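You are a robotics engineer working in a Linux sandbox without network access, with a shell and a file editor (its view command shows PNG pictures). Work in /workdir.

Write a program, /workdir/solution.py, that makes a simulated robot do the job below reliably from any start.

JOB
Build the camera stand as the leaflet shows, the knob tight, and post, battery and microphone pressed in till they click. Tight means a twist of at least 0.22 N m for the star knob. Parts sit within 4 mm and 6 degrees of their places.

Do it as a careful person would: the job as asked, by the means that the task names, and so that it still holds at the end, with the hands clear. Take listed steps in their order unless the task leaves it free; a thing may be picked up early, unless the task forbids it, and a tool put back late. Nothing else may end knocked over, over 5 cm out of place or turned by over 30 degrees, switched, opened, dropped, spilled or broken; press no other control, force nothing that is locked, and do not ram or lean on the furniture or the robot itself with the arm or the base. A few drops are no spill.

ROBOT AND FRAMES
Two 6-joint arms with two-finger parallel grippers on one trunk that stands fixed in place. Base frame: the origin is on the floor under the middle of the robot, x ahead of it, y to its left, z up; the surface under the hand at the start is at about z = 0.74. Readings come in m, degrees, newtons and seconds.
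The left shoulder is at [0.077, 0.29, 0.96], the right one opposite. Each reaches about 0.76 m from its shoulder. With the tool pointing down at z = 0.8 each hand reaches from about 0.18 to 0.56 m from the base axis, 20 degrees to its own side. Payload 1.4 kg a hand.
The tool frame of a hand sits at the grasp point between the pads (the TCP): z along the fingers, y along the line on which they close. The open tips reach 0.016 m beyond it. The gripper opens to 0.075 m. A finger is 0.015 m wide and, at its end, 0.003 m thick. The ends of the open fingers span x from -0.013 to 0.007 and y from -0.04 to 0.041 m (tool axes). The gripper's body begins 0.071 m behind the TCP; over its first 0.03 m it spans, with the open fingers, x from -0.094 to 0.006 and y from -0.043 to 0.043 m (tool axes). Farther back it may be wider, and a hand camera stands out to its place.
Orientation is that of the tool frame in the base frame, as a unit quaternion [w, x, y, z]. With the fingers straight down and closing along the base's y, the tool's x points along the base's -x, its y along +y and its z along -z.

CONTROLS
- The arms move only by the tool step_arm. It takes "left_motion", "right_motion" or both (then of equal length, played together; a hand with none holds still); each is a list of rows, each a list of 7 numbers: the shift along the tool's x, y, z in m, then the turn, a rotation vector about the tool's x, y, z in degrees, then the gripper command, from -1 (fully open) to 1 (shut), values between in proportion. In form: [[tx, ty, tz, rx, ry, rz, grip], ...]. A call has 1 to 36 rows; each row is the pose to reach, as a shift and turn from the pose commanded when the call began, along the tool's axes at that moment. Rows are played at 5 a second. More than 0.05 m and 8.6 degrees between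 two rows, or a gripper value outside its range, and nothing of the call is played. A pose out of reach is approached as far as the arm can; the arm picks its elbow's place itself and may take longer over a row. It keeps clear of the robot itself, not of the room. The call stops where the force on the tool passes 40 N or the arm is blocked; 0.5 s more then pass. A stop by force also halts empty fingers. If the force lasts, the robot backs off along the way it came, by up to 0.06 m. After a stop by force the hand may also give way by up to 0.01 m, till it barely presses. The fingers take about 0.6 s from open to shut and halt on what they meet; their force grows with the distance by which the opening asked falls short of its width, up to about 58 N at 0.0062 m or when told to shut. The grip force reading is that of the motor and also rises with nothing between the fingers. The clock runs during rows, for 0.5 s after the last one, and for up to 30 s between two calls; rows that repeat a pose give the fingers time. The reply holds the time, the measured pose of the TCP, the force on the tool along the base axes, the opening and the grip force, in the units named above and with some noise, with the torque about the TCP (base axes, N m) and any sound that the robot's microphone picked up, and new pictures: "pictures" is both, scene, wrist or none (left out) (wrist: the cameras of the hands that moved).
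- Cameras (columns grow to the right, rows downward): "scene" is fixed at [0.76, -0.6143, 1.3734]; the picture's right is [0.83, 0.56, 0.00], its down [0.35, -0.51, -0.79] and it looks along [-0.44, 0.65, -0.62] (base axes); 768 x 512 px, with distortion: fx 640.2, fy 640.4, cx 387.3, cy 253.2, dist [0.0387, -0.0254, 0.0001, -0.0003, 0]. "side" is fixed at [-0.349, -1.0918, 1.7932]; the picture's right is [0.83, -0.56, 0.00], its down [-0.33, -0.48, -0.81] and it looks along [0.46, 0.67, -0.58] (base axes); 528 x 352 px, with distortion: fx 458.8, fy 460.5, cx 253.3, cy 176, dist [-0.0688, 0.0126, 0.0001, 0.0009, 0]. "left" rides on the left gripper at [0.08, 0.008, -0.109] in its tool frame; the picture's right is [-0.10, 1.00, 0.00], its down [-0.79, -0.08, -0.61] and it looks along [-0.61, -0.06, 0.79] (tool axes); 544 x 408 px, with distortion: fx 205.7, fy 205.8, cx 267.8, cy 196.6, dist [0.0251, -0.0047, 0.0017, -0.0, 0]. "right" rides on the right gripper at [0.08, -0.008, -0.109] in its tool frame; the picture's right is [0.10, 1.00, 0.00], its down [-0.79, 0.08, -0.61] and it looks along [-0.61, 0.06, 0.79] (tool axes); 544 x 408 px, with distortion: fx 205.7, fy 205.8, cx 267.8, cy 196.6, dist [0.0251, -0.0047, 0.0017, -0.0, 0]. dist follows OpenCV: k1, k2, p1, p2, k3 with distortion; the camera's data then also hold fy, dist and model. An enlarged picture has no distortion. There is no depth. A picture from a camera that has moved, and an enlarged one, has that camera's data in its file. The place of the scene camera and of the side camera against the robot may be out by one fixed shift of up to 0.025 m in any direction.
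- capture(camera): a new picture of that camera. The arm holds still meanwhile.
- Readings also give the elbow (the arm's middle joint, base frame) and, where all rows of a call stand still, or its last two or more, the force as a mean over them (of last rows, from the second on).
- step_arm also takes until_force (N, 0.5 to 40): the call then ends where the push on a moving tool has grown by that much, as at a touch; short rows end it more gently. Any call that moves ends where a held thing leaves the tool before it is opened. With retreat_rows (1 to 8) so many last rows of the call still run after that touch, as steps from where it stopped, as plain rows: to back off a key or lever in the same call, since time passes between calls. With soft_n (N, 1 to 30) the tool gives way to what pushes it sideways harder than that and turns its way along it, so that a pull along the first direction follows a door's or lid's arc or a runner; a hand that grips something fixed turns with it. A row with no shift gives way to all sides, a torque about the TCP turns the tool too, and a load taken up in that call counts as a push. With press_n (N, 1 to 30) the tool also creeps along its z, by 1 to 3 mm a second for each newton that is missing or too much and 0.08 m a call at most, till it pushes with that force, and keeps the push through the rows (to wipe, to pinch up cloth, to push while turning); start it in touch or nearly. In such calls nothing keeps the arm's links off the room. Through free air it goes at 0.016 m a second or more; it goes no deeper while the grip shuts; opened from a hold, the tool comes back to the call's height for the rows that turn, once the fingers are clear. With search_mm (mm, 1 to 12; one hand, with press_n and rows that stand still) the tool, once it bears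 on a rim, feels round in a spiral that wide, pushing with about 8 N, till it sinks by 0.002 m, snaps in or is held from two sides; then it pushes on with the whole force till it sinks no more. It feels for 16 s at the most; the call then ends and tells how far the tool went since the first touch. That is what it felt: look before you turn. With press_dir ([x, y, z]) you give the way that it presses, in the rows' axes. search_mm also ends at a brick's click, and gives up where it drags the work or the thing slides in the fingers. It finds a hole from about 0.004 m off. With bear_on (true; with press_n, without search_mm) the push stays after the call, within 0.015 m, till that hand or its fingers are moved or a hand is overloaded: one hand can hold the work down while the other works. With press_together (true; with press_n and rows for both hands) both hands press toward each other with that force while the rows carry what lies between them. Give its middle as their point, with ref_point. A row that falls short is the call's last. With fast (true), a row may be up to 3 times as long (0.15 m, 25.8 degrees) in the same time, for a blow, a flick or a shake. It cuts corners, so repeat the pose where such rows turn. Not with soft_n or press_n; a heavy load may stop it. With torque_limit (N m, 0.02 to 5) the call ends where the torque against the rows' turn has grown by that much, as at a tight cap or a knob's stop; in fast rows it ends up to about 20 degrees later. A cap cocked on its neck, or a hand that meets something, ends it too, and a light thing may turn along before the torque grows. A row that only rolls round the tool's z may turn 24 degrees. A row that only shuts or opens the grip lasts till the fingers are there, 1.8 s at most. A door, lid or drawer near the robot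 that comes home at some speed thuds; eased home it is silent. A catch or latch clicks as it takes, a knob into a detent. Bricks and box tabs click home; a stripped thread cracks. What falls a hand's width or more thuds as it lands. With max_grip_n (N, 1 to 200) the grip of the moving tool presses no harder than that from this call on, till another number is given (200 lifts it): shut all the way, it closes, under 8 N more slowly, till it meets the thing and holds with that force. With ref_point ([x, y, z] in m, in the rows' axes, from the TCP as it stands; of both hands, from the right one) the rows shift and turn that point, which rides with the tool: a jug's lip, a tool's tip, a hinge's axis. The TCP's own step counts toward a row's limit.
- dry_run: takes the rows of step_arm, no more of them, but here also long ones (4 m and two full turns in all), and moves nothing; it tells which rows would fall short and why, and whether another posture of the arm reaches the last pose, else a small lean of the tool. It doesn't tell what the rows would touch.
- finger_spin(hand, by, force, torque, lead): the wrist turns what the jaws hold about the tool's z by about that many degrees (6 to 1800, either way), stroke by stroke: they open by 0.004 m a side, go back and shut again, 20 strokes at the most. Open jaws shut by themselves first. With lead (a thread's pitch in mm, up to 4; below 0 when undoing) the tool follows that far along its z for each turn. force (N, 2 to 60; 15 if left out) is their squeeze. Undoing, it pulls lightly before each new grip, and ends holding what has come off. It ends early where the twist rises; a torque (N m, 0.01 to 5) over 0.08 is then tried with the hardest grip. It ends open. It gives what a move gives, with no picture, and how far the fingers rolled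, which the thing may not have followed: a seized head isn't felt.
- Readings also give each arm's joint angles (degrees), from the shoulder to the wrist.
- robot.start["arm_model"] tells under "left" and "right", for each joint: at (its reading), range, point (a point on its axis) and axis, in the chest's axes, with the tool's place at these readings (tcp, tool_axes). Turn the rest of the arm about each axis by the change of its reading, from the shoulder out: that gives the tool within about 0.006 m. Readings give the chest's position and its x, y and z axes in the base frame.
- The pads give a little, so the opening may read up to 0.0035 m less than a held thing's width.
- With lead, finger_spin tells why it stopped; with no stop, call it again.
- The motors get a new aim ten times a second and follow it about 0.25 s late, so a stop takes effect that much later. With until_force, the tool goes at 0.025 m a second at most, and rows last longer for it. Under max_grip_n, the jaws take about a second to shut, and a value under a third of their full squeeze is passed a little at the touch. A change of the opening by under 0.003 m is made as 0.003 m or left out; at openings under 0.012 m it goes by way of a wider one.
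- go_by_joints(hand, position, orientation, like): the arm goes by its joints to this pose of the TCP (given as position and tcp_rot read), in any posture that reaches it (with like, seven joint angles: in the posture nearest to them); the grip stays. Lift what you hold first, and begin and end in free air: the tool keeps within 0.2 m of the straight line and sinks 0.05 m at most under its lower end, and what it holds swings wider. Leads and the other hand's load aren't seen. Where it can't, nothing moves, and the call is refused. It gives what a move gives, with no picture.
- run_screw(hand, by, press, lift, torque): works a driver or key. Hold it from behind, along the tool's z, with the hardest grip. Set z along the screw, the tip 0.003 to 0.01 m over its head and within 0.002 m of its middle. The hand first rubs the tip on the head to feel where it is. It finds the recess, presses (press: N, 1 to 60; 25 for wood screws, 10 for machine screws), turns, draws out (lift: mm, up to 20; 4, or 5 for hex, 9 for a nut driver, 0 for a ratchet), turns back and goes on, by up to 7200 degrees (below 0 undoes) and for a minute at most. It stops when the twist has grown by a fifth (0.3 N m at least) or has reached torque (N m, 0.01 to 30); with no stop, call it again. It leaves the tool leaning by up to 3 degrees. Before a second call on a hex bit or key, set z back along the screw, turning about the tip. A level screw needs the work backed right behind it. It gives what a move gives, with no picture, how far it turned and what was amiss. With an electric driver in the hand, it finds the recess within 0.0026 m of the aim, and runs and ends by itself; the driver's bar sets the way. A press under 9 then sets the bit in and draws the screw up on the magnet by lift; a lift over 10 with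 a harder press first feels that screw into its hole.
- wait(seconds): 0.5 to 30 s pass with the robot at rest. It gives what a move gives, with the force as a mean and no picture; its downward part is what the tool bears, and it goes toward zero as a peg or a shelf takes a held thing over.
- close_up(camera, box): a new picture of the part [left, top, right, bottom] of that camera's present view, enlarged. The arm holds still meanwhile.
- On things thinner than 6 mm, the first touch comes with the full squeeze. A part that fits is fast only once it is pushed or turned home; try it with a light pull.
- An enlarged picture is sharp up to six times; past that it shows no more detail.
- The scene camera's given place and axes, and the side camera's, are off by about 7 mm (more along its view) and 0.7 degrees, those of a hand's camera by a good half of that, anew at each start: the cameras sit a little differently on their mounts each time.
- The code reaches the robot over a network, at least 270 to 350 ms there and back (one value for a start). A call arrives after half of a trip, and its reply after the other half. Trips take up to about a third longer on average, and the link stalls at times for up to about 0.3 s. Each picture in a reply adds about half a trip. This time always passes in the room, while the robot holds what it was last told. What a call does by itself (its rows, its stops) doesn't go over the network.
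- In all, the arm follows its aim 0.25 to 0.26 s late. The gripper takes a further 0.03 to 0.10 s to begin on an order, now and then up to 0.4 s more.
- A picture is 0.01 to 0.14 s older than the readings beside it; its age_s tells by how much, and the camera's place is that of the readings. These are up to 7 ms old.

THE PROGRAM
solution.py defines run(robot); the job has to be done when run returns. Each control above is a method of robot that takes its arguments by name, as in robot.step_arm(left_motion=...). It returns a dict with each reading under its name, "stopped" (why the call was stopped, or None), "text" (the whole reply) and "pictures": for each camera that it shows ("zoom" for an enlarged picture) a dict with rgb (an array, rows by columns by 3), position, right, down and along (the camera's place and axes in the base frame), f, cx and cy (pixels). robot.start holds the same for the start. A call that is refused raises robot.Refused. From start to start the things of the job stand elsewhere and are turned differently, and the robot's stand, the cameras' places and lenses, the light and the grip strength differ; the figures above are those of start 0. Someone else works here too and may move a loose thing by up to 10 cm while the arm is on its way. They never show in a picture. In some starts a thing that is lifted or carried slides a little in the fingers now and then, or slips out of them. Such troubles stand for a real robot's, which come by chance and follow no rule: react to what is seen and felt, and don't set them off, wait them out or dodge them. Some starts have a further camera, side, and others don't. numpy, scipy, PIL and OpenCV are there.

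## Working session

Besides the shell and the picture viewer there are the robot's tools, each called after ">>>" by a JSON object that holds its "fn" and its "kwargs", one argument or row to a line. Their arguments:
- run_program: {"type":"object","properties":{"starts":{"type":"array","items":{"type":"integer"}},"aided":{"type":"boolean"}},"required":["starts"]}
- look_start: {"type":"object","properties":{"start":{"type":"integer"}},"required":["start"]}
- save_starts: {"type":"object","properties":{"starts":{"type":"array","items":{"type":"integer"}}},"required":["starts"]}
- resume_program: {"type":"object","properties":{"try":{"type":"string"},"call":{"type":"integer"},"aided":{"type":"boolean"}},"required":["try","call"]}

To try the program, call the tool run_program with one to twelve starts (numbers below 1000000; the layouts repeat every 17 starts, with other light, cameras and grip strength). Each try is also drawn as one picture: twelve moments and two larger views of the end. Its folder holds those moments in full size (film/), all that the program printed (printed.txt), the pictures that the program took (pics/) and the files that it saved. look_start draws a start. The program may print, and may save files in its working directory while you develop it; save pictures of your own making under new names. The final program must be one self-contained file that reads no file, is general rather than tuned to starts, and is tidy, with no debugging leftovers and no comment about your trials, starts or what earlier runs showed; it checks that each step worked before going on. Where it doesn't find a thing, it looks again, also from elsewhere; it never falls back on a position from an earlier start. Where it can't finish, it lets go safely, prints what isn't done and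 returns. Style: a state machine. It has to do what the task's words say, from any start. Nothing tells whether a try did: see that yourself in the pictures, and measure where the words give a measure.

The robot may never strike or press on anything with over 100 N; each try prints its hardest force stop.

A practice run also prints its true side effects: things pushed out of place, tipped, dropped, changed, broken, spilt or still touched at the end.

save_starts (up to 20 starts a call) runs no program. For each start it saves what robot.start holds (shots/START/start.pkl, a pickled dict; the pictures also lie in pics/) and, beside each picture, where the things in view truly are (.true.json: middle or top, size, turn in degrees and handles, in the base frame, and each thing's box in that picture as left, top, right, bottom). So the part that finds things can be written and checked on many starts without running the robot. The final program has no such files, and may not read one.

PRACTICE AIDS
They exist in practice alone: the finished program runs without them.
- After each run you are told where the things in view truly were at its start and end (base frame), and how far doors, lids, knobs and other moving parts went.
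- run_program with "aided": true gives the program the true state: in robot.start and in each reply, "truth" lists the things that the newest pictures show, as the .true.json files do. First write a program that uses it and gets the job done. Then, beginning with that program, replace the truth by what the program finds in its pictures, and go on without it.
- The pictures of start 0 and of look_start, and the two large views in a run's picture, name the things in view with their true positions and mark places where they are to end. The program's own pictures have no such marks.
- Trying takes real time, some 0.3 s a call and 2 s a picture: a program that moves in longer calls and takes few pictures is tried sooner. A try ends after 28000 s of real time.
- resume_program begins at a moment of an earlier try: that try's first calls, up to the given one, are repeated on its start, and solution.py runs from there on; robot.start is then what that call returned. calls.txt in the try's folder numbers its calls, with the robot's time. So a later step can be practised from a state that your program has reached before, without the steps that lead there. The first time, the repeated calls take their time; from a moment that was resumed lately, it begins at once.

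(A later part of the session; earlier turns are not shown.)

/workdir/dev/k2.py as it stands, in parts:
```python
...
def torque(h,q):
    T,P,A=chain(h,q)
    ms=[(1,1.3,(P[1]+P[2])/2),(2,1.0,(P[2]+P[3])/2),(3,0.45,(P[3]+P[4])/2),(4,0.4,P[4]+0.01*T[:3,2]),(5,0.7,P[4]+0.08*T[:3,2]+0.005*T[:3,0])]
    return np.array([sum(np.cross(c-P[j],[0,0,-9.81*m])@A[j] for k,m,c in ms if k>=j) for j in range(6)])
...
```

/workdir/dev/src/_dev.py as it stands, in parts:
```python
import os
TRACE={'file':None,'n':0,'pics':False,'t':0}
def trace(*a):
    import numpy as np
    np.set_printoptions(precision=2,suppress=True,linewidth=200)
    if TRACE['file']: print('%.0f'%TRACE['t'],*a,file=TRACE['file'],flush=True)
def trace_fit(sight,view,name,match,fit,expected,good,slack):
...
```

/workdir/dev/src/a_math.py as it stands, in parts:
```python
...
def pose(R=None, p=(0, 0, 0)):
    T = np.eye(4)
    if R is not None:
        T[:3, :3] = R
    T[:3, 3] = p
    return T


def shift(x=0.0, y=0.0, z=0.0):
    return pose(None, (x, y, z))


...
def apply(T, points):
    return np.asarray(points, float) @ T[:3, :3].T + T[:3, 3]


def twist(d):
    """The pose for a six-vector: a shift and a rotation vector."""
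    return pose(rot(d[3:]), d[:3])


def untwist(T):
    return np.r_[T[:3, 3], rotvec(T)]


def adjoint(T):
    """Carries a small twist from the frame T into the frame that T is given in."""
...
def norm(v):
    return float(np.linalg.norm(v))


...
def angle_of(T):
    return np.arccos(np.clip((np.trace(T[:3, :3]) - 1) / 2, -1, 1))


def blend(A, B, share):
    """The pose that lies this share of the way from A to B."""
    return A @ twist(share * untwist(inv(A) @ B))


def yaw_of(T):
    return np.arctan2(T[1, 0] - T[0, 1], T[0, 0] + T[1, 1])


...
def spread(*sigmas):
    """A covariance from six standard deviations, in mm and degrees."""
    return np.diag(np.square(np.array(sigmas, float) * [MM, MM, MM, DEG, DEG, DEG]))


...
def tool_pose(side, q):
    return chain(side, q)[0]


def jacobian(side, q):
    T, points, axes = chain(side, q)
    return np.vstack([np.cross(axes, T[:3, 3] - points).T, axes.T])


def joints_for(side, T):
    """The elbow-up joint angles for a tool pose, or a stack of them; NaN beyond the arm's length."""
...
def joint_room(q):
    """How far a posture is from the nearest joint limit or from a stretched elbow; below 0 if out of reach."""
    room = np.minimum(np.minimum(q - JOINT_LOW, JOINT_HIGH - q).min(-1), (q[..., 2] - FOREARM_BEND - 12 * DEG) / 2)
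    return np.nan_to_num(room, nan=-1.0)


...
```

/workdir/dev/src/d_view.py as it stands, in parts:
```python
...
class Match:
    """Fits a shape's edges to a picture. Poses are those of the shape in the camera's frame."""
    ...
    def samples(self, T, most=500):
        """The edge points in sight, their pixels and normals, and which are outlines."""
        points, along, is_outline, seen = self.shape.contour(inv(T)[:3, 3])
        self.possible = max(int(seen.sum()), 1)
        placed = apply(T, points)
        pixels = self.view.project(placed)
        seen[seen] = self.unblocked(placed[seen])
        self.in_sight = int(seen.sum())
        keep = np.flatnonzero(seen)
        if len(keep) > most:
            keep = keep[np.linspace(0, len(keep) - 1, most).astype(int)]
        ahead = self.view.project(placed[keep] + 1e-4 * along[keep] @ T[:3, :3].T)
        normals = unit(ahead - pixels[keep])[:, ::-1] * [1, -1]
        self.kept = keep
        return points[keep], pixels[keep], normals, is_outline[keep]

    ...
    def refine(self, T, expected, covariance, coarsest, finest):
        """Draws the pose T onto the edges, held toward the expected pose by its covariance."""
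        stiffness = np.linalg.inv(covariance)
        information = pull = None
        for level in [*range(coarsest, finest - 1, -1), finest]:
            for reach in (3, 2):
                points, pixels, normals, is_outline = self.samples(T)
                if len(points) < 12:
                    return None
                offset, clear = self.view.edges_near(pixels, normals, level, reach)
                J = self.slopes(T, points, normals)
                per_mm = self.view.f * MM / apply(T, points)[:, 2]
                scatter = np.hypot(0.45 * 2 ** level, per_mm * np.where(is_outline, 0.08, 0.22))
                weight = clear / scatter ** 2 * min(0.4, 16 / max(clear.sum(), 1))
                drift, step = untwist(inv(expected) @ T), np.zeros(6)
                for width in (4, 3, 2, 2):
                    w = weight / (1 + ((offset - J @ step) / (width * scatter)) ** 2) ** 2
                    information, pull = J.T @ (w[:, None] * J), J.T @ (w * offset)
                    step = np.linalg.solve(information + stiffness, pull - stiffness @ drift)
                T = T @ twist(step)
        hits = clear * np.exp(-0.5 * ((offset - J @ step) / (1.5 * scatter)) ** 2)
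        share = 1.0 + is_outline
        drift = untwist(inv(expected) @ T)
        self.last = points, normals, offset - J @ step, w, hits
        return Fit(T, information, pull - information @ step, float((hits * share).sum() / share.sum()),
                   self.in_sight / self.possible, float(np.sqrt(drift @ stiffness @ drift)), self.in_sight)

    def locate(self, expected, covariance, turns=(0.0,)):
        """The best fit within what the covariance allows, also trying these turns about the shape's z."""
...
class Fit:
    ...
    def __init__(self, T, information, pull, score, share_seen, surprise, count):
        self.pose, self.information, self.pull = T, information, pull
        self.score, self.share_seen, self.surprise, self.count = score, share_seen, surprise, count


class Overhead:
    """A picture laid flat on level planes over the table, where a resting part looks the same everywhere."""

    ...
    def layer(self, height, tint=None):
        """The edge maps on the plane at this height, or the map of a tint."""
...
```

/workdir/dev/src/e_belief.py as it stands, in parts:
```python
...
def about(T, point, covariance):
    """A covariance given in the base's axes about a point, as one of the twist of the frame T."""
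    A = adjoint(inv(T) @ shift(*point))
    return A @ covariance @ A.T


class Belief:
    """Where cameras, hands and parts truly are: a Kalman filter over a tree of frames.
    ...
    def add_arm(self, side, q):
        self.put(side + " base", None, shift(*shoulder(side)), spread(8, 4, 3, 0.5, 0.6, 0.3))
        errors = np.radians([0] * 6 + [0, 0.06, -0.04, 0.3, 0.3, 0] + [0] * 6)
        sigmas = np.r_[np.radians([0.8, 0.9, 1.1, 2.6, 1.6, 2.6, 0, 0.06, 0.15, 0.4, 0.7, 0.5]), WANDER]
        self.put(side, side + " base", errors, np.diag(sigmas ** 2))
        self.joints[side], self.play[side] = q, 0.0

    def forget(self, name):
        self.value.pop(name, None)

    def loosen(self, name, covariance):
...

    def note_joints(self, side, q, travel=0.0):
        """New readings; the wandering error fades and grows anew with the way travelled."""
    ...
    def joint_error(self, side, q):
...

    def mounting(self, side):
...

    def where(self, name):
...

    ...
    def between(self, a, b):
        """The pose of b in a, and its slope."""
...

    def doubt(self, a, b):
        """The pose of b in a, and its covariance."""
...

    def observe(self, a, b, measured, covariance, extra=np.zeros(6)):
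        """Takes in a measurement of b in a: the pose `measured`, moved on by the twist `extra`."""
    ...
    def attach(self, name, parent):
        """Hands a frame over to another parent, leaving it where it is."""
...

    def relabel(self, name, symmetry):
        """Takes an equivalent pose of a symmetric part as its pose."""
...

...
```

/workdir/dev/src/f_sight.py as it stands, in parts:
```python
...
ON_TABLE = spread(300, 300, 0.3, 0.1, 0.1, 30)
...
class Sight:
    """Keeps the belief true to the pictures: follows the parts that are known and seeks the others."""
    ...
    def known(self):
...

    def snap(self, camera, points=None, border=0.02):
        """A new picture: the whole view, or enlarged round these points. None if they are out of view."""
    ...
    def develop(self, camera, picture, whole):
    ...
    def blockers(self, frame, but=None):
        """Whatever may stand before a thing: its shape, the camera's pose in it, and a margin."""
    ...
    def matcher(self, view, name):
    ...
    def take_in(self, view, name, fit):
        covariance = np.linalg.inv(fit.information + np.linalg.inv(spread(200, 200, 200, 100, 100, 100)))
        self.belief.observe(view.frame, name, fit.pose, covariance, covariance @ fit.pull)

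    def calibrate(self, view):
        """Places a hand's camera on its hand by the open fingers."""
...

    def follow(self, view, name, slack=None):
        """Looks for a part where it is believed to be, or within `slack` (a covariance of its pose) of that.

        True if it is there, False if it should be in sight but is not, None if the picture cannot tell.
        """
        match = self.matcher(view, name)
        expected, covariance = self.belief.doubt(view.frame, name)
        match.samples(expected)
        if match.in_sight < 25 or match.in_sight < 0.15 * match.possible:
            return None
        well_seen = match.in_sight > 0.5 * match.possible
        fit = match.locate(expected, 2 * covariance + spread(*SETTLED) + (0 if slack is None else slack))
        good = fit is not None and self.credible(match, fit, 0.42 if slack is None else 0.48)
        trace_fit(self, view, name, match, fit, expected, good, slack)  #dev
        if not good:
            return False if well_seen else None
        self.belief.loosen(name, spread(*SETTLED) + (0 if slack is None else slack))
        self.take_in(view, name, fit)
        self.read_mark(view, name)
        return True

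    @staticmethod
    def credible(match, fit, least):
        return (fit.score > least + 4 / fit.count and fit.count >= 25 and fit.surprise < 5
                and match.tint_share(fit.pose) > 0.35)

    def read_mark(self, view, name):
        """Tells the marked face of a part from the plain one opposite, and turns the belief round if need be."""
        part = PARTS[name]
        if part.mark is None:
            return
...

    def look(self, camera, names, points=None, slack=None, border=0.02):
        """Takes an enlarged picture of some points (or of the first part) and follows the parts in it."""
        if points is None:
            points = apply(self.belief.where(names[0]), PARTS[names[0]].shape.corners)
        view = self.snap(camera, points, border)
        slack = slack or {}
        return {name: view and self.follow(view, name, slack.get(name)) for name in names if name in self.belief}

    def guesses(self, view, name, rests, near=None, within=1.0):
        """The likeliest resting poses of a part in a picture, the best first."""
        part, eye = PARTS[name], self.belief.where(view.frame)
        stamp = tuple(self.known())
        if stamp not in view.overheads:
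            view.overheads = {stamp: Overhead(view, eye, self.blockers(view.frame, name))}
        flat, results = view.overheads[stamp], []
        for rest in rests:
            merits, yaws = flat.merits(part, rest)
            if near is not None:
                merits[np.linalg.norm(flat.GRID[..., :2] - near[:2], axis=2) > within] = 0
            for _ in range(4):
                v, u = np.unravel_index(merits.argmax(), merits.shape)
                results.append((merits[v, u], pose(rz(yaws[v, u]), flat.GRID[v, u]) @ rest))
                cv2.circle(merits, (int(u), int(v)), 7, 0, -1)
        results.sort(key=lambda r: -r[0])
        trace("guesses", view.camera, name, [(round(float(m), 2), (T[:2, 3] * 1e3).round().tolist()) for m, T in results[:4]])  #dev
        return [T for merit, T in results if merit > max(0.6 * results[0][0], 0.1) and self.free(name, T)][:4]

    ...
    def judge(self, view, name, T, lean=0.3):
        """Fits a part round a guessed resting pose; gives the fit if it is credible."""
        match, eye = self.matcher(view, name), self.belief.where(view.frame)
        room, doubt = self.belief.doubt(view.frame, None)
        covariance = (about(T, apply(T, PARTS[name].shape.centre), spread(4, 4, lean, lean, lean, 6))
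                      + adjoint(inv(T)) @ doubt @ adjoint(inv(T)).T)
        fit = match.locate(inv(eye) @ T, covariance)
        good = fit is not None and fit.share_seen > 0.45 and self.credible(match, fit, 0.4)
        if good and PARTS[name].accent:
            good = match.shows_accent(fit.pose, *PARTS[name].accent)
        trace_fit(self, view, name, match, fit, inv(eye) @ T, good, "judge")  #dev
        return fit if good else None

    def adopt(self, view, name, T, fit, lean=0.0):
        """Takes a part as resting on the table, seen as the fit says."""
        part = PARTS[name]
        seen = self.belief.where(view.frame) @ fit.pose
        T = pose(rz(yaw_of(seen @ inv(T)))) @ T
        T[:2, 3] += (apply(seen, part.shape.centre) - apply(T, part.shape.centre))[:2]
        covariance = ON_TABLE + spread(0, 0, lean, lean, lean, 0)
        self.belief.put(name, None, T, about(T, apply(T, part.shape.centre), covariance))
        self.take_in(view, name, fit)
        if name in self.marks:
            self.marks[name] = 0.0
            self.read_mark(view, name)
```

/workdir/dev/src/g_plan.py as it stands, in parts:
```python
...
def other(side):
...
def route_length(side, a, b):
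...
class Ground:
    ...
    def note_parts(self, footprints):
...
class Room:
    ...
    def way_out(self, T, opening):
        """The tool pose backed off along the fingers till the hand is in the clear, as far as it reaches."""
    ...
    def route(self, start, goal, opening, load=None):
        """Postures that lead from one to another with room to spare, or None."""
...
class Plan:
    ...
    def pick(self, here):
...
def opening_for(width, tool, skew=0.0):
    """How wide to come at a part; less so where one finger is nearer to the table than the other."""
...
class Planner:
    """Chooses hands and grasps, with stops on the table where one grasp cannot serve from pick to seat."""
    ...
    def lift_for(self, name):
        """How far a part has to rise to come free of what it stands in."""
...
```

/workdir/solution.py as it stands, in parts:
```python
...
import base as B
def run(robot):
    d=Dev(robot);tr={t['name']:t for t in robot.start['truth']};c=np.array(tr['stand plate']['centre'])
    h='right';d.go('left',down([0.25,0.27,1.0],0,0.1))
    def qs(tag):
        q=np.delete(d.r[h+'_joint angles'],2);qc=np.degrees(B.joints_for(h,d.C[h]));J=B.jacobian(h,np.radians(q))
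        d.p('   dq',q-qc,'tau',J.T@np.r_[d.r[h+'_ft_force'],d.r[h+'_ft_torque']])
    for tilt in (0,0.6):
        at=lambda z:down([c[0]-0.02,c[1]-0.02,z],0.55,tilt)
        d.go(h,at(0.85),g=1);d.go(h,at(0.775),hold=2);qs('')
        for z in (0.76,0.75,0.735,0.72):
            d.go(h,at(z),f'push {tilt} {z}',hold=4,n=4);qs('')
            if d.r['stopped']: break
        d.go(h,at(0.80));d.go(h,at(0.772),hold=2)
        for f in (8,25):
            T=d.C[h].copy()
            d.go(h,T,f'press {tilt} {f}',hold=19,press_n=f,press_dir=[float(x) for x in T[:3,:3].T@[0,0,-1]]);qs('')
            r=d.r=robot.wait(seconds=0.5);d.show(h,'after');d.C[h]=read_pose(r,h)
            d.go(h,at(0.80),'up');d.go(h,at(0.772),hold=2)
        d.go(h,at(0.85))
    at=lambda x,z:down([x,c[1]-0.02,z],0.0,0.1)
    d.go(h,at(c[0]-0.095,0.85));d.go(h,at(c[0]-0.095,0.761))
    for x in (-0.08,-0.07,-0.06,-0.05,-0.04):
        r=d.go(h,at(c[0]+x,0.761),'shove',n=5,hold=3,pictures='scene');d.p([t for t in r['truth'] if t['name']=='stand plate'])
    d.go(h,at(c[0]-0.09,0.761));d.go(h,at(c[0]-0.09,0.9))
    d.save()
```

```bash
cd /workdir/dev; cat > src/h_hands.py <<'E'


# ------------------------------------------------------------------- hands

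STIFFNESS = np.array([80.0, 80.0, 80.0, 10.0, 10.0, 10.0])
FRICTION = np.radians([0.2, 0.55, 0.3, 0.4, 0.35, 0.35])
RELUCTANCE = np.array([0.65, 1.8, 1.0, 0.35, 0.5, 0.8])
ROW_SHIFT, ROW_TURN = 0.044, 7.5 * DEG


class Mishap(Exception):
    """A move that did not go as planned."""


class Slipped(Mishap):
    """The part has left the fingers."""


def read_joints(reply, side):
    """The joint readings, made finer by the reading of the tool's position."""
    q = np.radians(np.delete(reply[side + "_joint angles"], 2))
    J = jacobian(side, q)[:3]
    miss = reply[side + "_position"] - tool_pose(side, q)[:3, 3]
    return q + J.T @ np.linalg.solve(J @ J.T + 0.02 * np.eye(3), miss)


def drag(change):
    """How far the aim has to lead each joint for friction to let it move by so much."""
    return np.clip(RELUCTANCE * change, -FRICTION, FRICTION)


class Hands:
    """Moves the soft arms. An arm's aim leads its joints by friction, by its load and by the push that is wanted."""

    def __init__(self, robot, belief):
        self.robot, self.belief, self.heard = robot, belief, ""
        self.openings, self.forces, self.aims, self.leans = {}, {}, {}, {}
        self.grips, self.masses = dict.fromkeys(SIDE, -1.0), dict.fromkeys(SIDE, 0.0)
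        for side in SIDE:
            self.aims[side], self.leans[side] = read_joints(robot.start, side), np.zeros(6)
            belief.add_arm(side, self.aims[side])
        self.note(robot.start)

    def note(self, reply):
        TRACE["t"] = reply["time_s"]  #dev
        TRACE["truth"] = reply.get("truth")  #dev
        for side in SIDE:
            self.belief.note_joints(side, read_joints(reply, side))
            self.openings[side] = reply[side + "_grip_width"]
            self.forces[side] = np.array(reply.get(side + "_mean force", reply[side + "_ft_force"]))

    def play(self, side, postures, **options):
        """Aims at these postures, one a row."""
        postures, self.heard = list(postures), ""
        while postures:
            back, rows = inv(tool_pose(side, self.aims[side])), []
            for q in postures[:36]:
                step = untwist(back @ tool_pose(side, q))
                if norm(step[3:]) > 150 * DEG:
                    break
                rows.append([*step[:3].tolist(), *np.degrees(step[3:]).tolist(), self.grips[side]])
            before = self.belief.joints[side]
            reply = self.robot.step_arm(**{side + "_motion": rows}, pictures="none", **options)
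            self.note(reply)
            self.aims[side], postures = postures[len(rows) - 1], postures[len(rows):]
            self.heard += reply["text"]
            trace_move(self, side, before, len(rows), reply)  #dev
            if reply["stopped"] or "out of reach" in reply["text"]:
                self.aims[side] = self.belief.joints[side]
                if self.masses[side] and self.openings[side] < 4 * MM:
                    raise Slipped("the part slipped out")
                raise Mishap(reply["stopped"] or "out of reach")

    def push_lead(self, side, q, force, point=None, torque=np.zeros(3)):
        """How far the aim has to lead the joints to push with this force at a point, and to turn with a torque."""
        lever = np.zeros(3) if point is None else point - self.belief.where(side)[:3, 3]
        return jacobian(side, q).T @ np.r_[force, torque + np.cross(lever, force)] / STIFFNESS

    def steady_lead(self, side, q):
        return self.leans[side] + self.push_lead(side, q, 9.81 * self.masses[side] * Z)

    def move(self, side, path, pace=1.0, dwell=2, lead=np.zeros(6), free=True, start=None):
        """Takes the joints through these postures, easing in and out; pace is a share of the full speed."""
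        start = self.belief.joints[side] if start is None else start
        fine = [start]
        for q in path:
            count = int(route_length(side, fine[-1], q) / 0.012) + 1
            fine += list(fine[-1] + (q - fine[-1]) * np.arange(1, count + 1)[:, None] / count)
        fine = np.array(fine)
        tools = [tool_pose(side, q) for q in fine]
        way = np.cumsum([0] + [max(norm(B[:3, 3] - A[:3, 3]) / ROW_SHIFT, angle_of(inv(A) @ B) / ROW_TURN, 1e-6)
                               for A, B in zip(tools, tools[1:])]) / pace
        count = int(np.ceil(way[-1])) + 2
        speeds = np.minimum(np.minimum(np.arange(count) + 1, count - np.arange(count)) / 3, 1)
        marks = np.cumsum(speeds) / speeds.sum() * way[-1]
        postures = np.array([np.interp(marks, way, joint) for joint in fine.T]).T
        drags, dragged = [], np.zeros(6)
        for change in np.diff(np.vstack([start, postures]), axis=0):
            dragged = np.clip(dragged + RELUCTANCE * change, -FRICTION, FRICTION)
            drags.append(dragged)
        aims = [q + d + self.steady_lead(side, q) + lead for q, d in zip(postures, drags)]
        self.play(side, self.bridge(side, aims[0]) + aims + aims[-1:] * dwell)
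        if free:
            self.leans[side] += 0.35 * np.clip(postures[-1] - self.belief.joints[side], -DEG, DEG)

    def bridge(self, side, q, pace=0.9):
        """Rows that lead from the present aim to just before this one."""
        aim = self.aims[side]
        D = inv(tool_pose(side, aim)) @ tool_pose(side, q)
        count = int(max(norm(D[:3, 3]) / ROW_SHIFT, angle_of(D) / ROW_TURN) / pace) + 1
        return [aim + (q - aim) * k / count for k in range(1, count)]

    def joints(self, side, T):
        """The readings at which the tool truly has this pose."""
        q = joints_for(side, inv(self.belief.mounting(side)) @ T)
        if joint_room(q) > 0:
            q = q - self.belief.joint_error(side, q)
        if joint_room(q) <= 0:
            raise Mishap("out of reach")
        return q

    def line(self, side, T, pace=0.25, **options):
        """Takes the tool straight to this pose."""
        here = self.belief.where(side)
        count = int(norm(T[:3, 3] - here[:3, 3]) / 0.01 + angle_of(inv(here) @ T) / (5 * DEG)) + 1
        self.move(side, [self.joints(side, blend(here, T, k / count)) for k in range(1, count + 1)], pace, **options)

    def push(self, side, force, point=None, torque=np.zeros(3), rows=5, dwell=2):
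        """Leans on what the hand touches, the push rising evenly over some rows."""
        q = self.belief.joints[side]
        aim = q + self.steady_lead(side, q) + self.push_lead(side, q, force, point, torque)
        steps = self.bridge(side, aim, 0.5)
        if len(steps) < rows:
            steps = [self.aims[side] + (aim - self.aims[side]) * k / rows for k in range(1, rows)]
        self.play(side, steps + [aim] * (dwell + 1))

    def set_opening(self, side, opening):
        """Opens or shuts the fingers on the spot; an opening of 0 grips."""
        self.grips[side] = float(np.clip(1 - 2 * opening / FULL_OPENING, -1, 1))
        self.play(side, [self.aims[side]] * 2)
E
python3 - <<'E'
import re
p='/workdir/dev/src/f_sight.py';s=open(p).read()
a=s.index('    def follow(self, view, name, slack=None):');b=s.index('    @staticmethod\n    def credible')
s=s[:a]+'''    def slack(self, name):
        """What may have shifted unseen, and how: a held part between the pads, or the foot of a pile on the table."""
        root = self.belief.root(name)
        if root in SIDE:
            A = adjoint(self.belief.between(name, root)[0])
            return name, A @ spread(4, 0.1, 4, 0.3, 6, 0.3) @ A.T
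        T = self.belief.where(root)
        return root, about(T, apply(T, PARTS[root].shape.centre), spread(5, 5, 0.05, 0.05, 0.05, 4))

    def follow(self, view, name, widen=1.0):
        """Looks for a part where it is believed to be, and failing that, within its slack.

        True if it is there, False if it should be in sight but is not, None if the picture cannot tell.
        """
        match = self.matcher(view, name)
        expected, covariance = self.belief.doubt(view.frame, name)
        match.samples(expected)
        if match.in_sight < 25 or match.in_sight < 0.12 * match.possible:
            return None
        well_seen = match.in_sight > 0.5 * match.possible
        covariance = 2 * covariance + spread(*SETTLED)
        fit = match.locate(expected, covariance)
        good = fit is not None and self.credible(match, fit, 0.42)
        if widen and not (good and fit.score > 0.6 and fit.surprise < 3):
            loose, slack = self.slack(name)
            A = adjoint(self.belief.between(name, loose)[0])
            wide = match.locate(expected, covariance + widen ** 2 * A @ slack @ A.T)
            if wide is not None and self.credible(match, wide, 0.5) and wide.share_seen > 0.25:
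                miss = untwist(inv(expected) @ wide.pose)
                moved = miss @ np.linalg.solve(covariance + wide.covariance(), miss) > 9
                if moved and (not good or wide.score > fit.score + 0.04 or fit.surprise > 3):
                    trace("  shifted", name, loose)  #dev
                    self.belief.loosen(loose, widen ** 2 * slack)
                if moved or not good:
                    fit, good = wide if not good or wide.score > fit.score + 0.04 or fit.surprise > 3 else fit, True
        trace_fit(self, view, name, match, fit, expected, good, None)  #dev
        if not good:
            return False if well_seen else None
        self.belief.loosen(name, spread(*SETTLED))
        self.take_in(view, name, fit)
        self.read_mark(view, name)
        return True

'''+s[b:]
s=s.replace('''        covariance = np.linalg.inv(fit.information + np.linalg.inv(spread(200, 200, 200, 100, 100, 100)))
        self.belief.observe(view.frame, name, fit.pose, covariance, covariance @ fit.pull)''','''        self.belief.observe(view.frame, name, fit.pose, fit.covariance(), fit.covariance() @ fit.pull)''')
a=s.index('    def look(self, camera');b=s.index('    def guesses(')
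s=s[:a]+'''    def corners(self, name):
        return apply(self.belief.where(name), PARTS[name].shape.corners)

    def in_sight(self, camera, name, points=None):
        """The share of a part's edges (near these points) that a camera can see now."""
        frame = self.frames[camera]
        match, T = Match(self.lenses[camera], PARTS[name].shape, self.blockers(frame, name)), self.belief.between(frame, name)[0]
        match.samples(T)
        return match.in_sight / match.possible

    def look(self, camera, names, points=None, border=0.02, widen=1.0):
        """Takes an enlarged picture of some points (or of the first part) and follows the parts in it."""
        if self.in_sight(camera, names[0]) < 0.12:
            return dict.fromkeys(names)
        view = self.snap(camera, self.corners(names[0]) if points is None else points, border)
        return {name: view and self.follow(view, name, widen) for name in names if name in self.belief}

    def overview(self, camera, picture=None):
        """A whole picture, with the largest known parts followed in it."""
        view = self.snap(camera) if picture is None else self.develop(camera, picture, True)
        for name in ("plate", "block"):
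            if name in self.belief:
                self.follow(view, name)
        return view

    def seek(self, view, name, rests, near=None, within=1.0, lean=0.3):
        """Seeks a resting part in a whole picture, and makes sure of it in an enlarged one."""
        part, eye, tries = PARTS[name], self.belief.where(view.frame), []
        for T in self.guesses(view, name, rests, near, within):
            fit = self.judge(view, name, T, lean)
            tries.append((fit.score, self.laid(part, T, eye @ fit.pose)) if fit else (0.0, T))
        tries.sort(key=lambda t: -t[0])
        for score, T in tries[:2]:
            close = self.snap(view.camera, apply(T, part.shape.corners), 0.035)
            fit = close and self.judge(close, name, T, lean)
            if fit and fit.score > 0.5:
                self.adopt(close, name, T, fit, lean)
                return True
        return False

    @staticmethod
    def laid(part, rest, seen):
        """The resting pose that is nearest to the one seen."""
        T = pose(rz(yaw_of(seen @ inv(rest)))) @ rest
        T[:2, 3] += (apply(seen, part.shape.centre) - apply(T, part.shape.centre))[:2]
        return T

'''+s[b:]
s=s.replace('''        seen = self.belief.where(view.frame) @ fit.pose
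        T = pose(rz(yaw_of(seen @ inv(T)))) @ T
        T[:2, 3] += (apply(seen, part.shape.centre) - apply(T, part.shape.centre))[:2]
        covariance = ON_TABLE + spread(0, 0, lean, lean, lean, 0)''','''        T = self.laid(part, T, self.belief.where(view.frame) @ fit.pose)
        covariance = ON_TABLE + (lean > 1) * spread(0, 0, lean, lean, lean, 0)''')
open(p,'w').write(s)
p='/workdir/dev/src/d_view.py';s=open(p).read()
s=s.replace('''        self.score, self.share_seen, self.surprise, self.count = score, share_seen, surprise, count
''','''        self.score, self.share_seen, self.surprise, self.count = score, share_seen, surprise, count

    def covariance(self):
        return np.linalg.inv(self.information + np.linalg.inv(spread(200, 200, 200, 100, 100, 100)))
''')
s=s.replace("        self.last = points, normals, offset - J @ step, w, hits\n","").replace("        self.kept = keep\n","")
open(p,'w').write(s)
E
cat >> src/_dev.py <<'E'
MOVES=[]
def trace_move(hands,side,before,n,reply):
    q=hands.belief.joints[side];aim=hands.aims[side]
    MOVES.append((TRACE['t'],side,before,q,aim,n,hands.masses[side],hands.leans[side].copy(),TRACE.get('state')))
    extra=[l for l in reply['text'].split('\n') if not l.startswith(('left_','right_','chest','time_s','stops so far','hardest')) and 'joints allow' not in l and l.strip()]
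    if TRACE.get('moves') or extra: trace('    mv',side[0],n,(hands.belief.where(side)[:3,3]*1e3).round(1),'lead',np.degrees(aim-q),'F',hands.forces[side].round(1),'w%.1f'%(hands.openings[side]*1e3),*extra)
E
```

```text
(no output)
```

```bash
cd /workdir; grep -A1 shove runs/007*/log.txt | cut -c1-260; python3 - <<'E'
import json,glob
for s in range(17):
    for f in glob.glob(f'/workdir/shots/{s}/pics/*scene.true.json'):
        print(s,[(t['centre'][:2],t['yaw']) for t in json.load(open(f))['things'] if t['name']=='stand plate'],end='; ')
E
```

```text
shove right 69.1 p [ 318.1 -107.2  767.6] err [-11.9  -3.2   6.6] [-0.7   2.18  0.19] F [-4.2, -0.3, 6.8] [0.0, -0.06, -0.03] w 0.0 0.0 None ['stops so far: 3, the hardest at 40 N']
[{'name': 'stand plate', 'centre': [0.397, -0.133, 0.76], 'size': [0.2, 0.14, 0.04], 'yaw': -84.0, 'tilt': 0, 'foot_top_z': [0.74, 0.78]}]
shove right 71.6 p [ 319.3 -107.7  767.4] err [-20.7  -3.7   6.4] [-0.71  4.13  0.42] F [-4.0, -0.5, 5.5] [-0.05, 0.08, 0.0] w 0.0 0.1 None ['stops so far: 3, the hardest at 40 N']
[{'name': 'stand plate', 'centre': [0.397, -0.133, 0.76], 'size': [0.2, 0.14, 0.04], 'yaw': -84.0, 'tilt': 0, 'foot_top_z': [0.74, 0.78]}]
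shove right 74.2 p [ 324.7 -107.7  767.5] err [-25.3  -3.7   6.5] [-0.71  5.16  0.42] F [-5.1, -1.0, 6.0] [0.0, 0.13, -0.02] w 0.0 0.0 None ['stops so far: 3, the hardest at 40 N']
[{'name': 'stand plate', 'centre': [0.397, -0.133, 0.76], 'size': [0.2, 0.14, 0.04], 'yaw': -84.0, 'tilt': 0, 'foot_top_z': [0.74, 0.78]}]
shove right 76.8 p [ 333.8 -107.5  767.8] err [-26.2  -3.5   6.8] [-0.82  5.39  0.42] F [-4.0, 0.1, 6.5] [0.03, 0.11, -0.02] w 0.0 0.0 None ['stops so far: 3, the hardest at 40 N']
[{'name': 'stand plate', 'centre': [0.397, -0.133, 0.76], 'size': [0.2, 0.14, 0.04], 'yaw': -84.0, 'tilt': 0, 'foot_top_z': [0.74, 0.78]}]
shove right 79.3 p [ 343.9 -107.6  767.6] err [-26.1  -3.6   6.6] [-0.83  5.39  0.53] F [-4.1, -0.8, 7.0] [0.0, 0.07, -0.01] w 0.0 0.1 None ['stops so far: 3, the hardest at 40 N']
[{'name': 'stand plate', 'centre': [0.397, -0.133, 0.76], 'size': [0.2, 0.14, 0.04], 'yaw': -84.0, 'tilt': 0, 'foot_top_z': [0.74, 0.78]}]
0 [([0.41, -0.084], -85.0)]; 1 [([0.439, 0.068], -89.0)]; 2 [([0.473, -0.063], 87.0)]; 3 [([0.466, -0.078], -89.0)]; 4 [([0.402, -0.168], 77.0)]; 5 [([0.482, 0.038], -95.0)]; 6 [([0.386, 0.012], -85.0)]; 7 [([0.4, -0.036], 91.0)]; 8 [([0.484, -0.058], -96.0)]; 9 [([0.48, 0.025], -90.0)]; 10 [([0.384, -0.107], -84.0)]; 11 [([0.469, -0.15], 95.0)]; 12 [([0.483, -0.112], -94.0)]; 13 [([0.441, -0.02], -91.0)]; 14 [([0.371, -0.064], 92.0)]; 15 [([0.48, -0.025], -90.0)]; 16 [([0.388, 0.005], -87.0)]; 
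```

```bash
cd /workdir/dev; python3 - <<'E'
p='/workdir/dev/src/f_sight.py';s=open(p).read()
a=s.index("        fit = match.locate(expected, covariance)\n        good = fit is not None and self.credible(match, fit, 0.42)");b=s.index("        self.belief.loosen(name, spread(*SETTLED))\n")
s=s[:a]+'''        fit = match.locate(expected, covariance)
        good = self.credible(match, fit, 0.42)
        if widen and not (good and fit.score > 0.6 and fit.surprise < 3):
            loose, slack = self.slack(name)
            A = widen * adjoint(self.belief.between(name, loose)[0])
            wide = match.locate(expected, covariance + A @ slack @ A.T)
            if (self.credible(match, wide, 0.5) and wide.share_seen > 0.25
                    and (not good or fit.surprise > 3 or wide.score > fit.score + 0.05)):
                trace("  shifted", name, loose)  #dev
                self.belief.loosen(loose, widen ** 2 * slack)
                fit, good = wide, True
        trace_fit(self, view, name, match, fit, expected, good, None)  #dev
        if not good:
            return False if well_seen else None
'''+s[b:]
s=s.replace("return (fit.score > least + 4 / fit.count and fit.count >= 25 and fit.surprise < 5\n","return (fit is not None and fit.count >= 25 and fit.score > least + 4 / fit.count and fit.surprise < 5\n")
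s=s.replace("good = fit is not None and fit.share_seen > 0.45 and self.credible(match, fit, 0.4)","good = self.credible(match, fit, 0.4) and fit.share_seen > 0.45")
open(p,'w').write(s)
E
cat > src/i_job.py <<'E'


# ----------------------------------------------------------------- the job

class Builder:
    """The state machine: each state does one thing, checks that it worked, and returns the next state."""

    def __init__(self, robot):
        self.belief = Belief()
        self.hands = Hands(robot, self.belief)
        self.sight = Sight(robot, self.belief, self.hands.openings)
        self.planner = Planner(self.belief, self.hands.openings)
        self.robot, self.mounted, self.name, self.plan = robot, [], None, None
        self.fixed = [camera for camera in self.sight.frames if camera not in SIDE]

    def run(self):
        state = self.survey
        while state:
            TRACE["state"] = state.__name__  #dev
            trace("==", state.__name__, self.name)  #dev
            state = state()

    # ---- helpers

    def travel(self, side, goal, load=None, pace=0.9):
        room, hands = self.planner.room(side), self.hands
        path = room.route(self.belief.joints[side], goal, hands.openings[side], load)
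        if path is None:
            raise Mishap("no free way")
        hands.move(side, path, pace)

    def park(self, side):
        goal = joints_for(side, PARKED[side])
        if norm(goal - self.belief.joints[side]) > 5 * DEG:
            self.travel(side, goal)

    def load(self):
        return apply(self.belief.value[self.name], PARTS[self.name].skin)

    def seat(self, name, likeness=np.eye(4)):
        return self.belief.where(PARTS[name].host) @ PARTS[name].seat @ likeness

    def tool_for(self, T):
        """The tool's pose that puts the held part at T."""
        return T @ inv(self.belief.value[self.name])

    def misplacement(self):
        """The held part's twist from its seat, in the seat's axes."""
        return untwist(inv(self.seat(self.name)) @ self.belief.where(self.name) @ inv(self.plan.likeness))

    def neighbours(self, name, count=2):
        here = apply(self.belief.where(name), PARTS[name].shape.middle)
        others = [n for n in self.sight.known() if n != name and self.belief.root(n) not in SIDE]
        return sorted(others, key=lambda n: norm(apply(self.belief.where(n), PARTS[n].shape.middle) - here))[:count]

    # ---- finding the parts

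    def survey(self):
        sight, pictures = self.sight, self.robot.start["pictures"]
        views = {camera: sight.develop(camera, picture, True) for camera, picture in pictures.items()}
        for side in SIDE:
            sight.calibrate(views[side])
        self.gather(views, ["plate", "block"])
        for side in SIDE:
            self.hands.move(side, [joints_for(side, PARKED[side])], 0.9)
        views = {camera: sight.overview(camera) for camera in sight.frames}
        for side in SIDE:
            sight.calibrate(views[side])
        self.gather(views, list(PARTS))
        self.planner.ground.note_parts([sight.corners(name) for name in sight.known()])
        for view in views.values():
            flat = Overhead(view, self.belief.where(view.frame), sight.blockers(view.frame))
            self.planner.ground.bare |= flat.layer(0, TABLE_TINT)[0, flat.RIM:-flat.RIM, flat.RIM:-flat.RIM] > 0.6
        trace_truth(self.belief)  #dev
        return self.next_step

    def gather(self, views, names):
        sight = self.sight
        for name in names:
            for camera in ("scene", "left", "right", "side"):
                if camera in views and name not in self.belief:
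                    if name == "post":
                        found = "block" in self.belief and self.find_post(camera)
                    else:
                        found = sight.seek(views[camera], name, PARTS[name].rests[:1])
                    if found and name in ("plate", "block"):
                        for view in views.values():
                            sight.follow(view, name)

    def find_post(self, camera):
        """Seeks the post in its block, whose two ends look much alike."""
        belief, sight = self.belief, self.sight
        for _ in range(2):
            belief.put("post", "block", POST_IN_BLOCK, spread(1.5, 1.5, 1, 1.5, 1.5, 4))
            if sight.look(camera, ["post"], widen=0)["post"]:
                return True
            belief.forget("post")
            belief.relabel("block", pose(rz(np.pi)))
        return False

    # ---- the steps

    def next_step(self):
        left = [name for name in STEPS if name not in self.mounted]
        if not left:
            return None
        self.name = left[0]
        return self.choose

    def choose(self):
        self.plan = self.planner.plan(self.name)
        self.park(other(self.plan.side))
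        self.plan = self.planner.plan(self.name)
        return self.approach

    def approach(self):
        name, plan, side, hands = self.name, self.plan, self.plan.side, self.hands
        opening = plan.opening(self.belief.where(name))
        room = self.planner.room(side)
        hands.set_opening(side, opening)
        self.travel(side, room.joints(room.way_out(plan.pick(self.belief.where(name)), opening)))
        self.sight.overview(side)
        for back in (22 * MM, 0.0):
            self.sight.look(side, [name], border=0.03)
            self.sight.look("scene", [name])
            hands.line(side, plan.pick(self.belief.where(name)) @ shift(z=-back))
        for _ in range(3):
            self.sight.look(side, [name])
            goal = plan.pick(self.belief.where(name))
            miss = untwist(inv(goal) @ self.belief.where(side))
            trace("pick miss", miss[:3] * 1e3, miss[3:] / DEG)  #dev
            if norm(miss[:3]) < 1.5 * MM and norm(miss[3:]) < 2 * DEG:
                break
            hands.line(side, goal)
        return self.grasp

    def grasp(self):
        name, plan, side, belief = self.name, self.plan, self.plan.side, self.belief
        miss = untwist(inv(belief.where(side)) @ plan.pick(belief.where(name)))
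        rise = self.planner.lift_for(name)
        self.hands.set_opening(side, 0)
        trace("grasped", self.hands.openings[side], plan.width)  #dev
        held = twist(miss * [1, 0, 1, 0, 1, 0]) @ inv(plan.grasp)
        A = adjoint(inv(held))
        belief.put(name, side, held, A @ spread(1.5, 0.4, 1.5, 1, 2.5, 1.5) @ A.T)
        self.hands.masses[side] = PARTS[name].mass
        self.hands.line(side, shift(z=rise) @ belief.where(side))
        self.sight.look(side, [name])
        self.sight.look("scene", [name])
        return self.carry

    def carry(self):
        name, side, part = self.name, self.plan.side, PARTS[self.name]
        self.plan = plan = self.planner.plan(name, self.plan.width)
        if plan.spot is not None:
            self.travel(side, self.hands.joints(side, self.tool_for(shift(z=LIFT) @ plan.spot)), self.load(), 0.6)
            return self.set_down
        above = self.seat(name, shift(z=part.clear + HOVER) @ plan.likeness)
        self.travel(side, self.hands.joints(side, self.tool_for(above)), self.load(), 0.6)
        return self.insert

    def set_down(self):
        name, side = self.name, self.plan.side
        self.sight.overview(side)
        self.sight.look(side, [name])
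        self.sight.look("scene", [name])
        self.hands.line(side, self.tool_for(shift(z=-2 * MM) @ self.plan.spot), 0.1, free=False)
        self.let_go(None)
        self.sight.look(side, [name])
        return self.choose

    def let_go(self, parent):
        name, side, hands, belief = self.name, self.plan.side, self.hands, self.belief
        hands.masses[side] = 0.0
        hands.push(side, np.zeros(3))
        belief.attach(name, parent)
        belief.loosen(name, spread(0.7, 0.7, 0.7, 1.5, 1.5, 1.5))
        opening = opening_for(self.plan.width, belief.where(side))
        hands.set_opening(side, opening)
        hands.line(side, self.planner.room(side).way_out(belief.where(side), opening), 0.4)

    def inspect(self, wide=False):
        """Looks at the held part and its host from all sides."""
        name, side, part = self.name, self.plan.side, PARTS[self.name]
        mouth = apply(self.seat(name), [part.tight * Z])
        points = apply(self.belief.where(name), part.shape.corners)
        points = np.vstack([mouth, points if wide else points[np.linalg.norm(points - mouth, axis=1) < 0.045]])
        for camera in (side, "scene", other(side)):
            self.sight.look(camera, [name, part.host], points, 0.035 if wide else 0.02)
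        miss = self.misplacement()
        sigma = np.sqrt(np.diag(self.belief.doubt(part.host, name)[1]))  #dev
        trace("misplaced", miss[:3] * 1e3, miss[3:] / DEG, "sigma", sigma[:3] * 1e3, sigma[3:] / DEG)  #dev
        return miss

    def lower_to(self, height, **options):
        goal = self.seat(self.name, shift(z=height) @ self.plan.likeness)
        self.hands.line(self.plan.side, self.tool_for(goal), 0.08, dwell=3, **options)
        miss = self.misplacement()
        trace("lowered", round(height * 1e3, 1), miss[:3] * 1e3, miss[3:] / DEG, self.hands.forces[self.plan.side])  #dev
        return miss

    def insert(self):
        name, side, part = self.name, self.plan.side, PARTS[self.name]
        self.sight.overview(side)
        self.inspect(True)
        self.lower_to(part.clear + 6 * MM)
        self.inspect(True)
        for attempt in range(4):
            for height in (4.5, 3.5, 3, 2.5, 2, 2):
                miss = self.lower_to(part.tight + height * MM)
                if height in (4.5, 3):
                    miss = self.inspect()
                if height <= 3 and norm(miss[:2]) < 0.35 * MM:
                    break
            depth = min(part.tight, 8 * MM)
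            miss = self.lower_to(part.tight - depth, free=False)
            miss = self.inspect()
            if miss[2] < part.tight - 2.5 * MM:
                return self.slide_home
        return None

    def slide_home(self):
        name, side, part = self.name, self.plan.side, PARTS[self.name]
        self.lower_to(-3 * MM, free=False)
        self.inspect()
        for force in (5, 10, 15, 20, 25, 30) if part.clicks else (4,):
            self.hands.push(side, -force * Z, self.belief.where(name)[:3, 3])
            trace("push", force, self.misplacement()[:3] * 1e3, self.hands.forces[side])  #dev
            if "click" in self.hands.heard:
                break
        self.inspect()
        if name == "knob":
            return self.tighten
        return self.release

    def tighten(self):
        return self.release

    def release(self):
        name, side, part = self.name, self.plan.side, PARTS[self.name]
        self.belief.relabel(name, inv(self.plan.likeness))
        self.let_go(part.host)
        for camera in (side, "scene"):
            self.sight.look(camera, [name, part.host])
        miss = untwist(inv(part.seat) @ self.belief.value[name])
        trace("seated", name, miss[:3] * 1e3, miss[3:] / DEG)  #dev
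        trace_truth(self.belief)  #dev
        self.mounted.append(name)
        return self.next_step


def run(robot):
    Builder(robot).run()
E
cat >> src/_dev.py <<'E'
TRUE={'plate':('stand plate',(0,0,20)),'post':('square post',(0,0,90)),'block':('post block',(0,0,17)),'spacer':('square spacer',(0,0,14)),'lamp':('ring lamp',(70,0,10)),'arm':('camera arm',(64,0,10)),'camera':('video camera',(0,0,40)),'battery':('camera battery',(0,0,10.3)),'knob':('star knob',(0,0,13)),'microphone':('microphone',(0,0,49))}
def trace_truth(belief):
    trace('belief',*[f'{n} {(apply(belief.where(n),np.array(TRUE[n][1])*MM)*1e3).round().tolist()} {yaw_of(belief.where(n))/DEG:.0f}' if n in belief else n+' MISSING' for n in PARTS])
def dev_run(robot,pics=True,moves=False):
    import time,pickle,traceback
    TRACE.update(file=open('log.txt','w'),pics=pics,moves=moves);t=time.time()
    try: run(robot)
    except Exception: trace(traceback.format_exc());print('EXCEPTION',traceback.format_exc()[-300:])
    trace('cpu %.0f real %.0f'%(time.process_time(),time.time()-t));pickle.dump(MOVES,open('moves.pkl','wb'))
E
cat > build.py <<'E'
"""build.py dev|final : writes /workdir/solution.py"""
import glob,sys,re
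files=sorted(glob.glob('/workdir/dev/src/[a-z]*.py'));text=''.join(open(f).read() for f in files)
if sys.argv[1]=='dev':
    text=open('/workdir/dev/src/_dev.py').read().replace('    try: run(robot)','    try: real_run(robot)')+text.replace('def run(robot):','def real_run(robot):')+'\ndef run(robot): dev_run(robot,%s)\n'%(','.join(sys.argv[2:]) or 'True')
    text="import os\nfor k in ('OMP_NUM_THREADS','OPENBLAS_NUM_THREADS'): os.environ[k]='1'\n"+text
else:
    text=''.join(l for l in text.splitlines(True) if not l.rstrip().endswith('#dev'))
compile(text,'solution.py','exec');open('/workdir/solution.py','w').write(text);print(len(text.splitlines()),'lines')
E
python3 build.py dev True True; sed -i '/^TRUE=/d' base.py
```

```text
2167 lines
```

>>> {"fn": "run_program", "kwargs": {
  "starts": [0,6]
}}

```text
start 0: the program ran to its end; ended at 628 s after 433 calls; force stops 0; side effects: rig mic on the floor; rig camera is still touched; picture: runs/010_start0/film.png
truly, at the start (base frame, m): stand plate middle [0.41, -0.084, 0.76], turned -85.0 degrees; ring lamp middle [0.597, -0.044, 0.75], turned -113.0 degrees; square spacer middle [0.385, 0.208, 0.754], turned 133.0 degrees; camera arm middle [0.279, 0.049, 0.75], turned 87.0 degrees; video camera middle [0.366, -0.29, 0.78], turned 11.0 degrees; square post middle [0.539, 0.217, 0.838], turned -59.0 degrees; star knob middle [0.438, 0.076, 0.753], turned -103.0 degrees; camera battery middle [0.591, -0.193, 0.75], turned 155.0 degrees; microphone middle [0.255, 0.173, 0.75], turned -16.0 degrees; post block middle [0.511, 0.2, 0.757], turned -59.0 degrees; swap box lid flap middle [0.44, -0.398, 0.741], turned to 0.0 degrees (shut 90.0, open 0.0); swap box left lid wing middle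 [0.324, -0.501, 0.741], turned to 0.0 degrees (shut 90.0, open 0.0)
truly, at the end (base frame, m): stand plate middle [0.41, -0.084, 0.76], turned -85.0 degrees; ring lamp middle [0.41, -0.079, 0.86], turned -85.0 degrees; square spacer middle [0.404, -0.01, 0.886], turned 95.0 degrees; camera arm middle [0.41, -0.073, 0.908], turned -85.0 degrees; video camera middle [0.286, 0.253, 0.783], turned -22.0 degrees; square post middle [0.404, -0.01, 0.842], turned -85.0 degrees; star knob middle [0.404, -0.01, 0.941], turned -85.0 degrees; camera battery middle [0.65, -0.172, 0.75], turned 158.0 degrees; post block middle [0.511, 0.2, 0.757], turned -59.0 degrees
truly, parts that move: swap box lid flap turns from 90 (shut) to 0 (open) degrees: 0 at the start, 0 to 0 on the way, 0 at the end; swap box left lid wing turns from 90 (shut) to 0 (open) degrees: 0 at the start, 0 to 0 on the way, 0 at the end; swap box lid turns from 90 (shut) to 0 (open) degrees: 0 at the start, 0 to 0 on the way, 0 at the end; swap box right lid wing turns from 90 (shut) to 0 (open) degrees: 0 at the start, 0 to 0 on the way, 0 at the end; swap box left back ear turns from 90 (shut) to 0 (open) degrees: 0 at the start, 0 to 0 on the way, 0 at the end; swap box back wall turns from 90 (shut) to 0 (open) degrees: -0 at the start, -0 to -0 on the way, -0 at the end; swap box right back ear turns from 90 (shut) to 0 (open) degrees: 0 at the start, 0 to 0 on the way, 0 at the end
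EXCEPTION ~^^^^^^^^^^^^^^^^^^^^^^^^^^^^^^^^^^^^^^^^^^^^^^^^^^^^^^^^^^^^^
  File "solution.py", line 1844, in play
    raise Mishap(reply["stopped"] or "out of reach")
<run_path>.Mishap: stopped in row 13 (right hand): the arm was blocked (hand on something outside); the commanded pose is now the measured one

start 6: the program ran to its end; ended at 44 s after 39 calls; force stops 0; side effects: none; picture: runs/010_start6/film.png
truly, at the start (base frame, m): stand plate middle [0.386, 0.012, 0.76], turned -85.0 degrees; ring lamp middle [0.548, 0.002, 0.75], turned -83.0 degrees; square spacer middle [0.249, 0.205, 0.754], turned -58.0 degrees; camera arm middle [0.247, -0.092, 0.75], turned -80.0 degrees; video camera middle [0.408, -0.192, 0.78], turned -119.0 degrees; square post middle [0.53, 0.218, 0.838], turned -91.0 degrees; star knob middle [0.58, 0.32, 0.753], turned 129.0 degrees; camera battery middle [0.515, -0.151, 0.75], turned -57.0 degrees; microphone middle [0.501, 0.161, 0.75], turned 50.0 degrees; post block middle [0.497, 0.218, 0.757], turned -91.0 degrees; swap box lid flap middle [0.39, -0.348, 0.741], turned to 0.0 degrees (shut 90.0, open 0.0); swap box left lid wing middle [0.274, -0.451, 0.741], turned to 0.0 degrees (shut 90.0, open 0.0)
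truly, at the end (base frame, m): stand plate middle [0.386, 0.012, 0.76], turned -85.0 degrees; ring lamp middle [0.548, 0.002, 0.75], turned -83.0 degrees; square spacer middle [0.249, 0.205, 0.754], turned -58.0 degrees; camera arm middle [0.247, -0.092, 0.75], turned -80.0 degrees; video camera middle [0.408, -0.192, 0.78], turned -119.0 degrees; square post middle [0.53, 0.218, 0.838], turned -91.0 degrees; star knob middle [0.58, 0.32, 0.753], turned 129.0 degrees; camera battery middle [0.515, -0.151, 0.75], turned -57.0 degrees; microphone middle [0.501, 0.161, 0.75], turned 50.0 degrees; swap box lid flap middle [0.39, -0.348, 0.741], turned to 0.0 degrees (shut 90.0, open 0.0); swap box left lid wing middle [0.274, -0.451, 0.741], turned to 0.0 degrees (shut 90.0, open 0.0); post block middle [0.497, 0.218, 0.757], turned -91.0 degrees; swap box lid middle [0.39, -0.454, 0.741], turned to 0.0 degrees (shut 90.0, open 0.0); swap box right lid wing middle [0.506, -0.451, 0.741], turned to 0.0 degrees (shut 90.0, open 0.0); swap box left back ear middle [0.264, -0.566, 0.741], turned to 0.0 degrees (shut 90.0, open 0.0); swap box back wall middle [0.39, -0.565, 0.741], turned to -0.0 degrees (shut 90.0, open 0.0)
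truly, parts that move: swap box lid flap turns from 90 (shut) to 0 (open) degrees: 0 at the start, 0 to 0 on the way, 0 at the end; swap box left lid wing turns from 90 (shut) to 0 (open) degrees: 0 at the start, 0 to 0 on the way, 0 at the end; swap box lid turns from 90 (shut) to 0 (open) degrees: 0 at the start, 0 to 0 on the way, 0 at the end; swap box right lid wing turns from 90 (shut) to 0 (open) degrees: 0 at the start, 0 to 0 on the way, 0 at the end; swap box left back ear turns from 90 (shut) to 0 (open) degrees: 0 at the start, 0 to 0 on the way, 0 at the end; swap box back wall turns from 90 (shut) to 0 (open) degrees: -0 at the start, -0 to -0 on the way, -0 at the end
EXCEPTION ere = planner, name, early, belief.where(name)
                                                                           ~~~~~~~~~~~~^^^^^^
  File "solution.py", line 1022, in where
    return self.where(self.parent[name]) @ self.value[name]
                      ~~~~~~~~~~~^^^^^^
KeyError: 'post'
```

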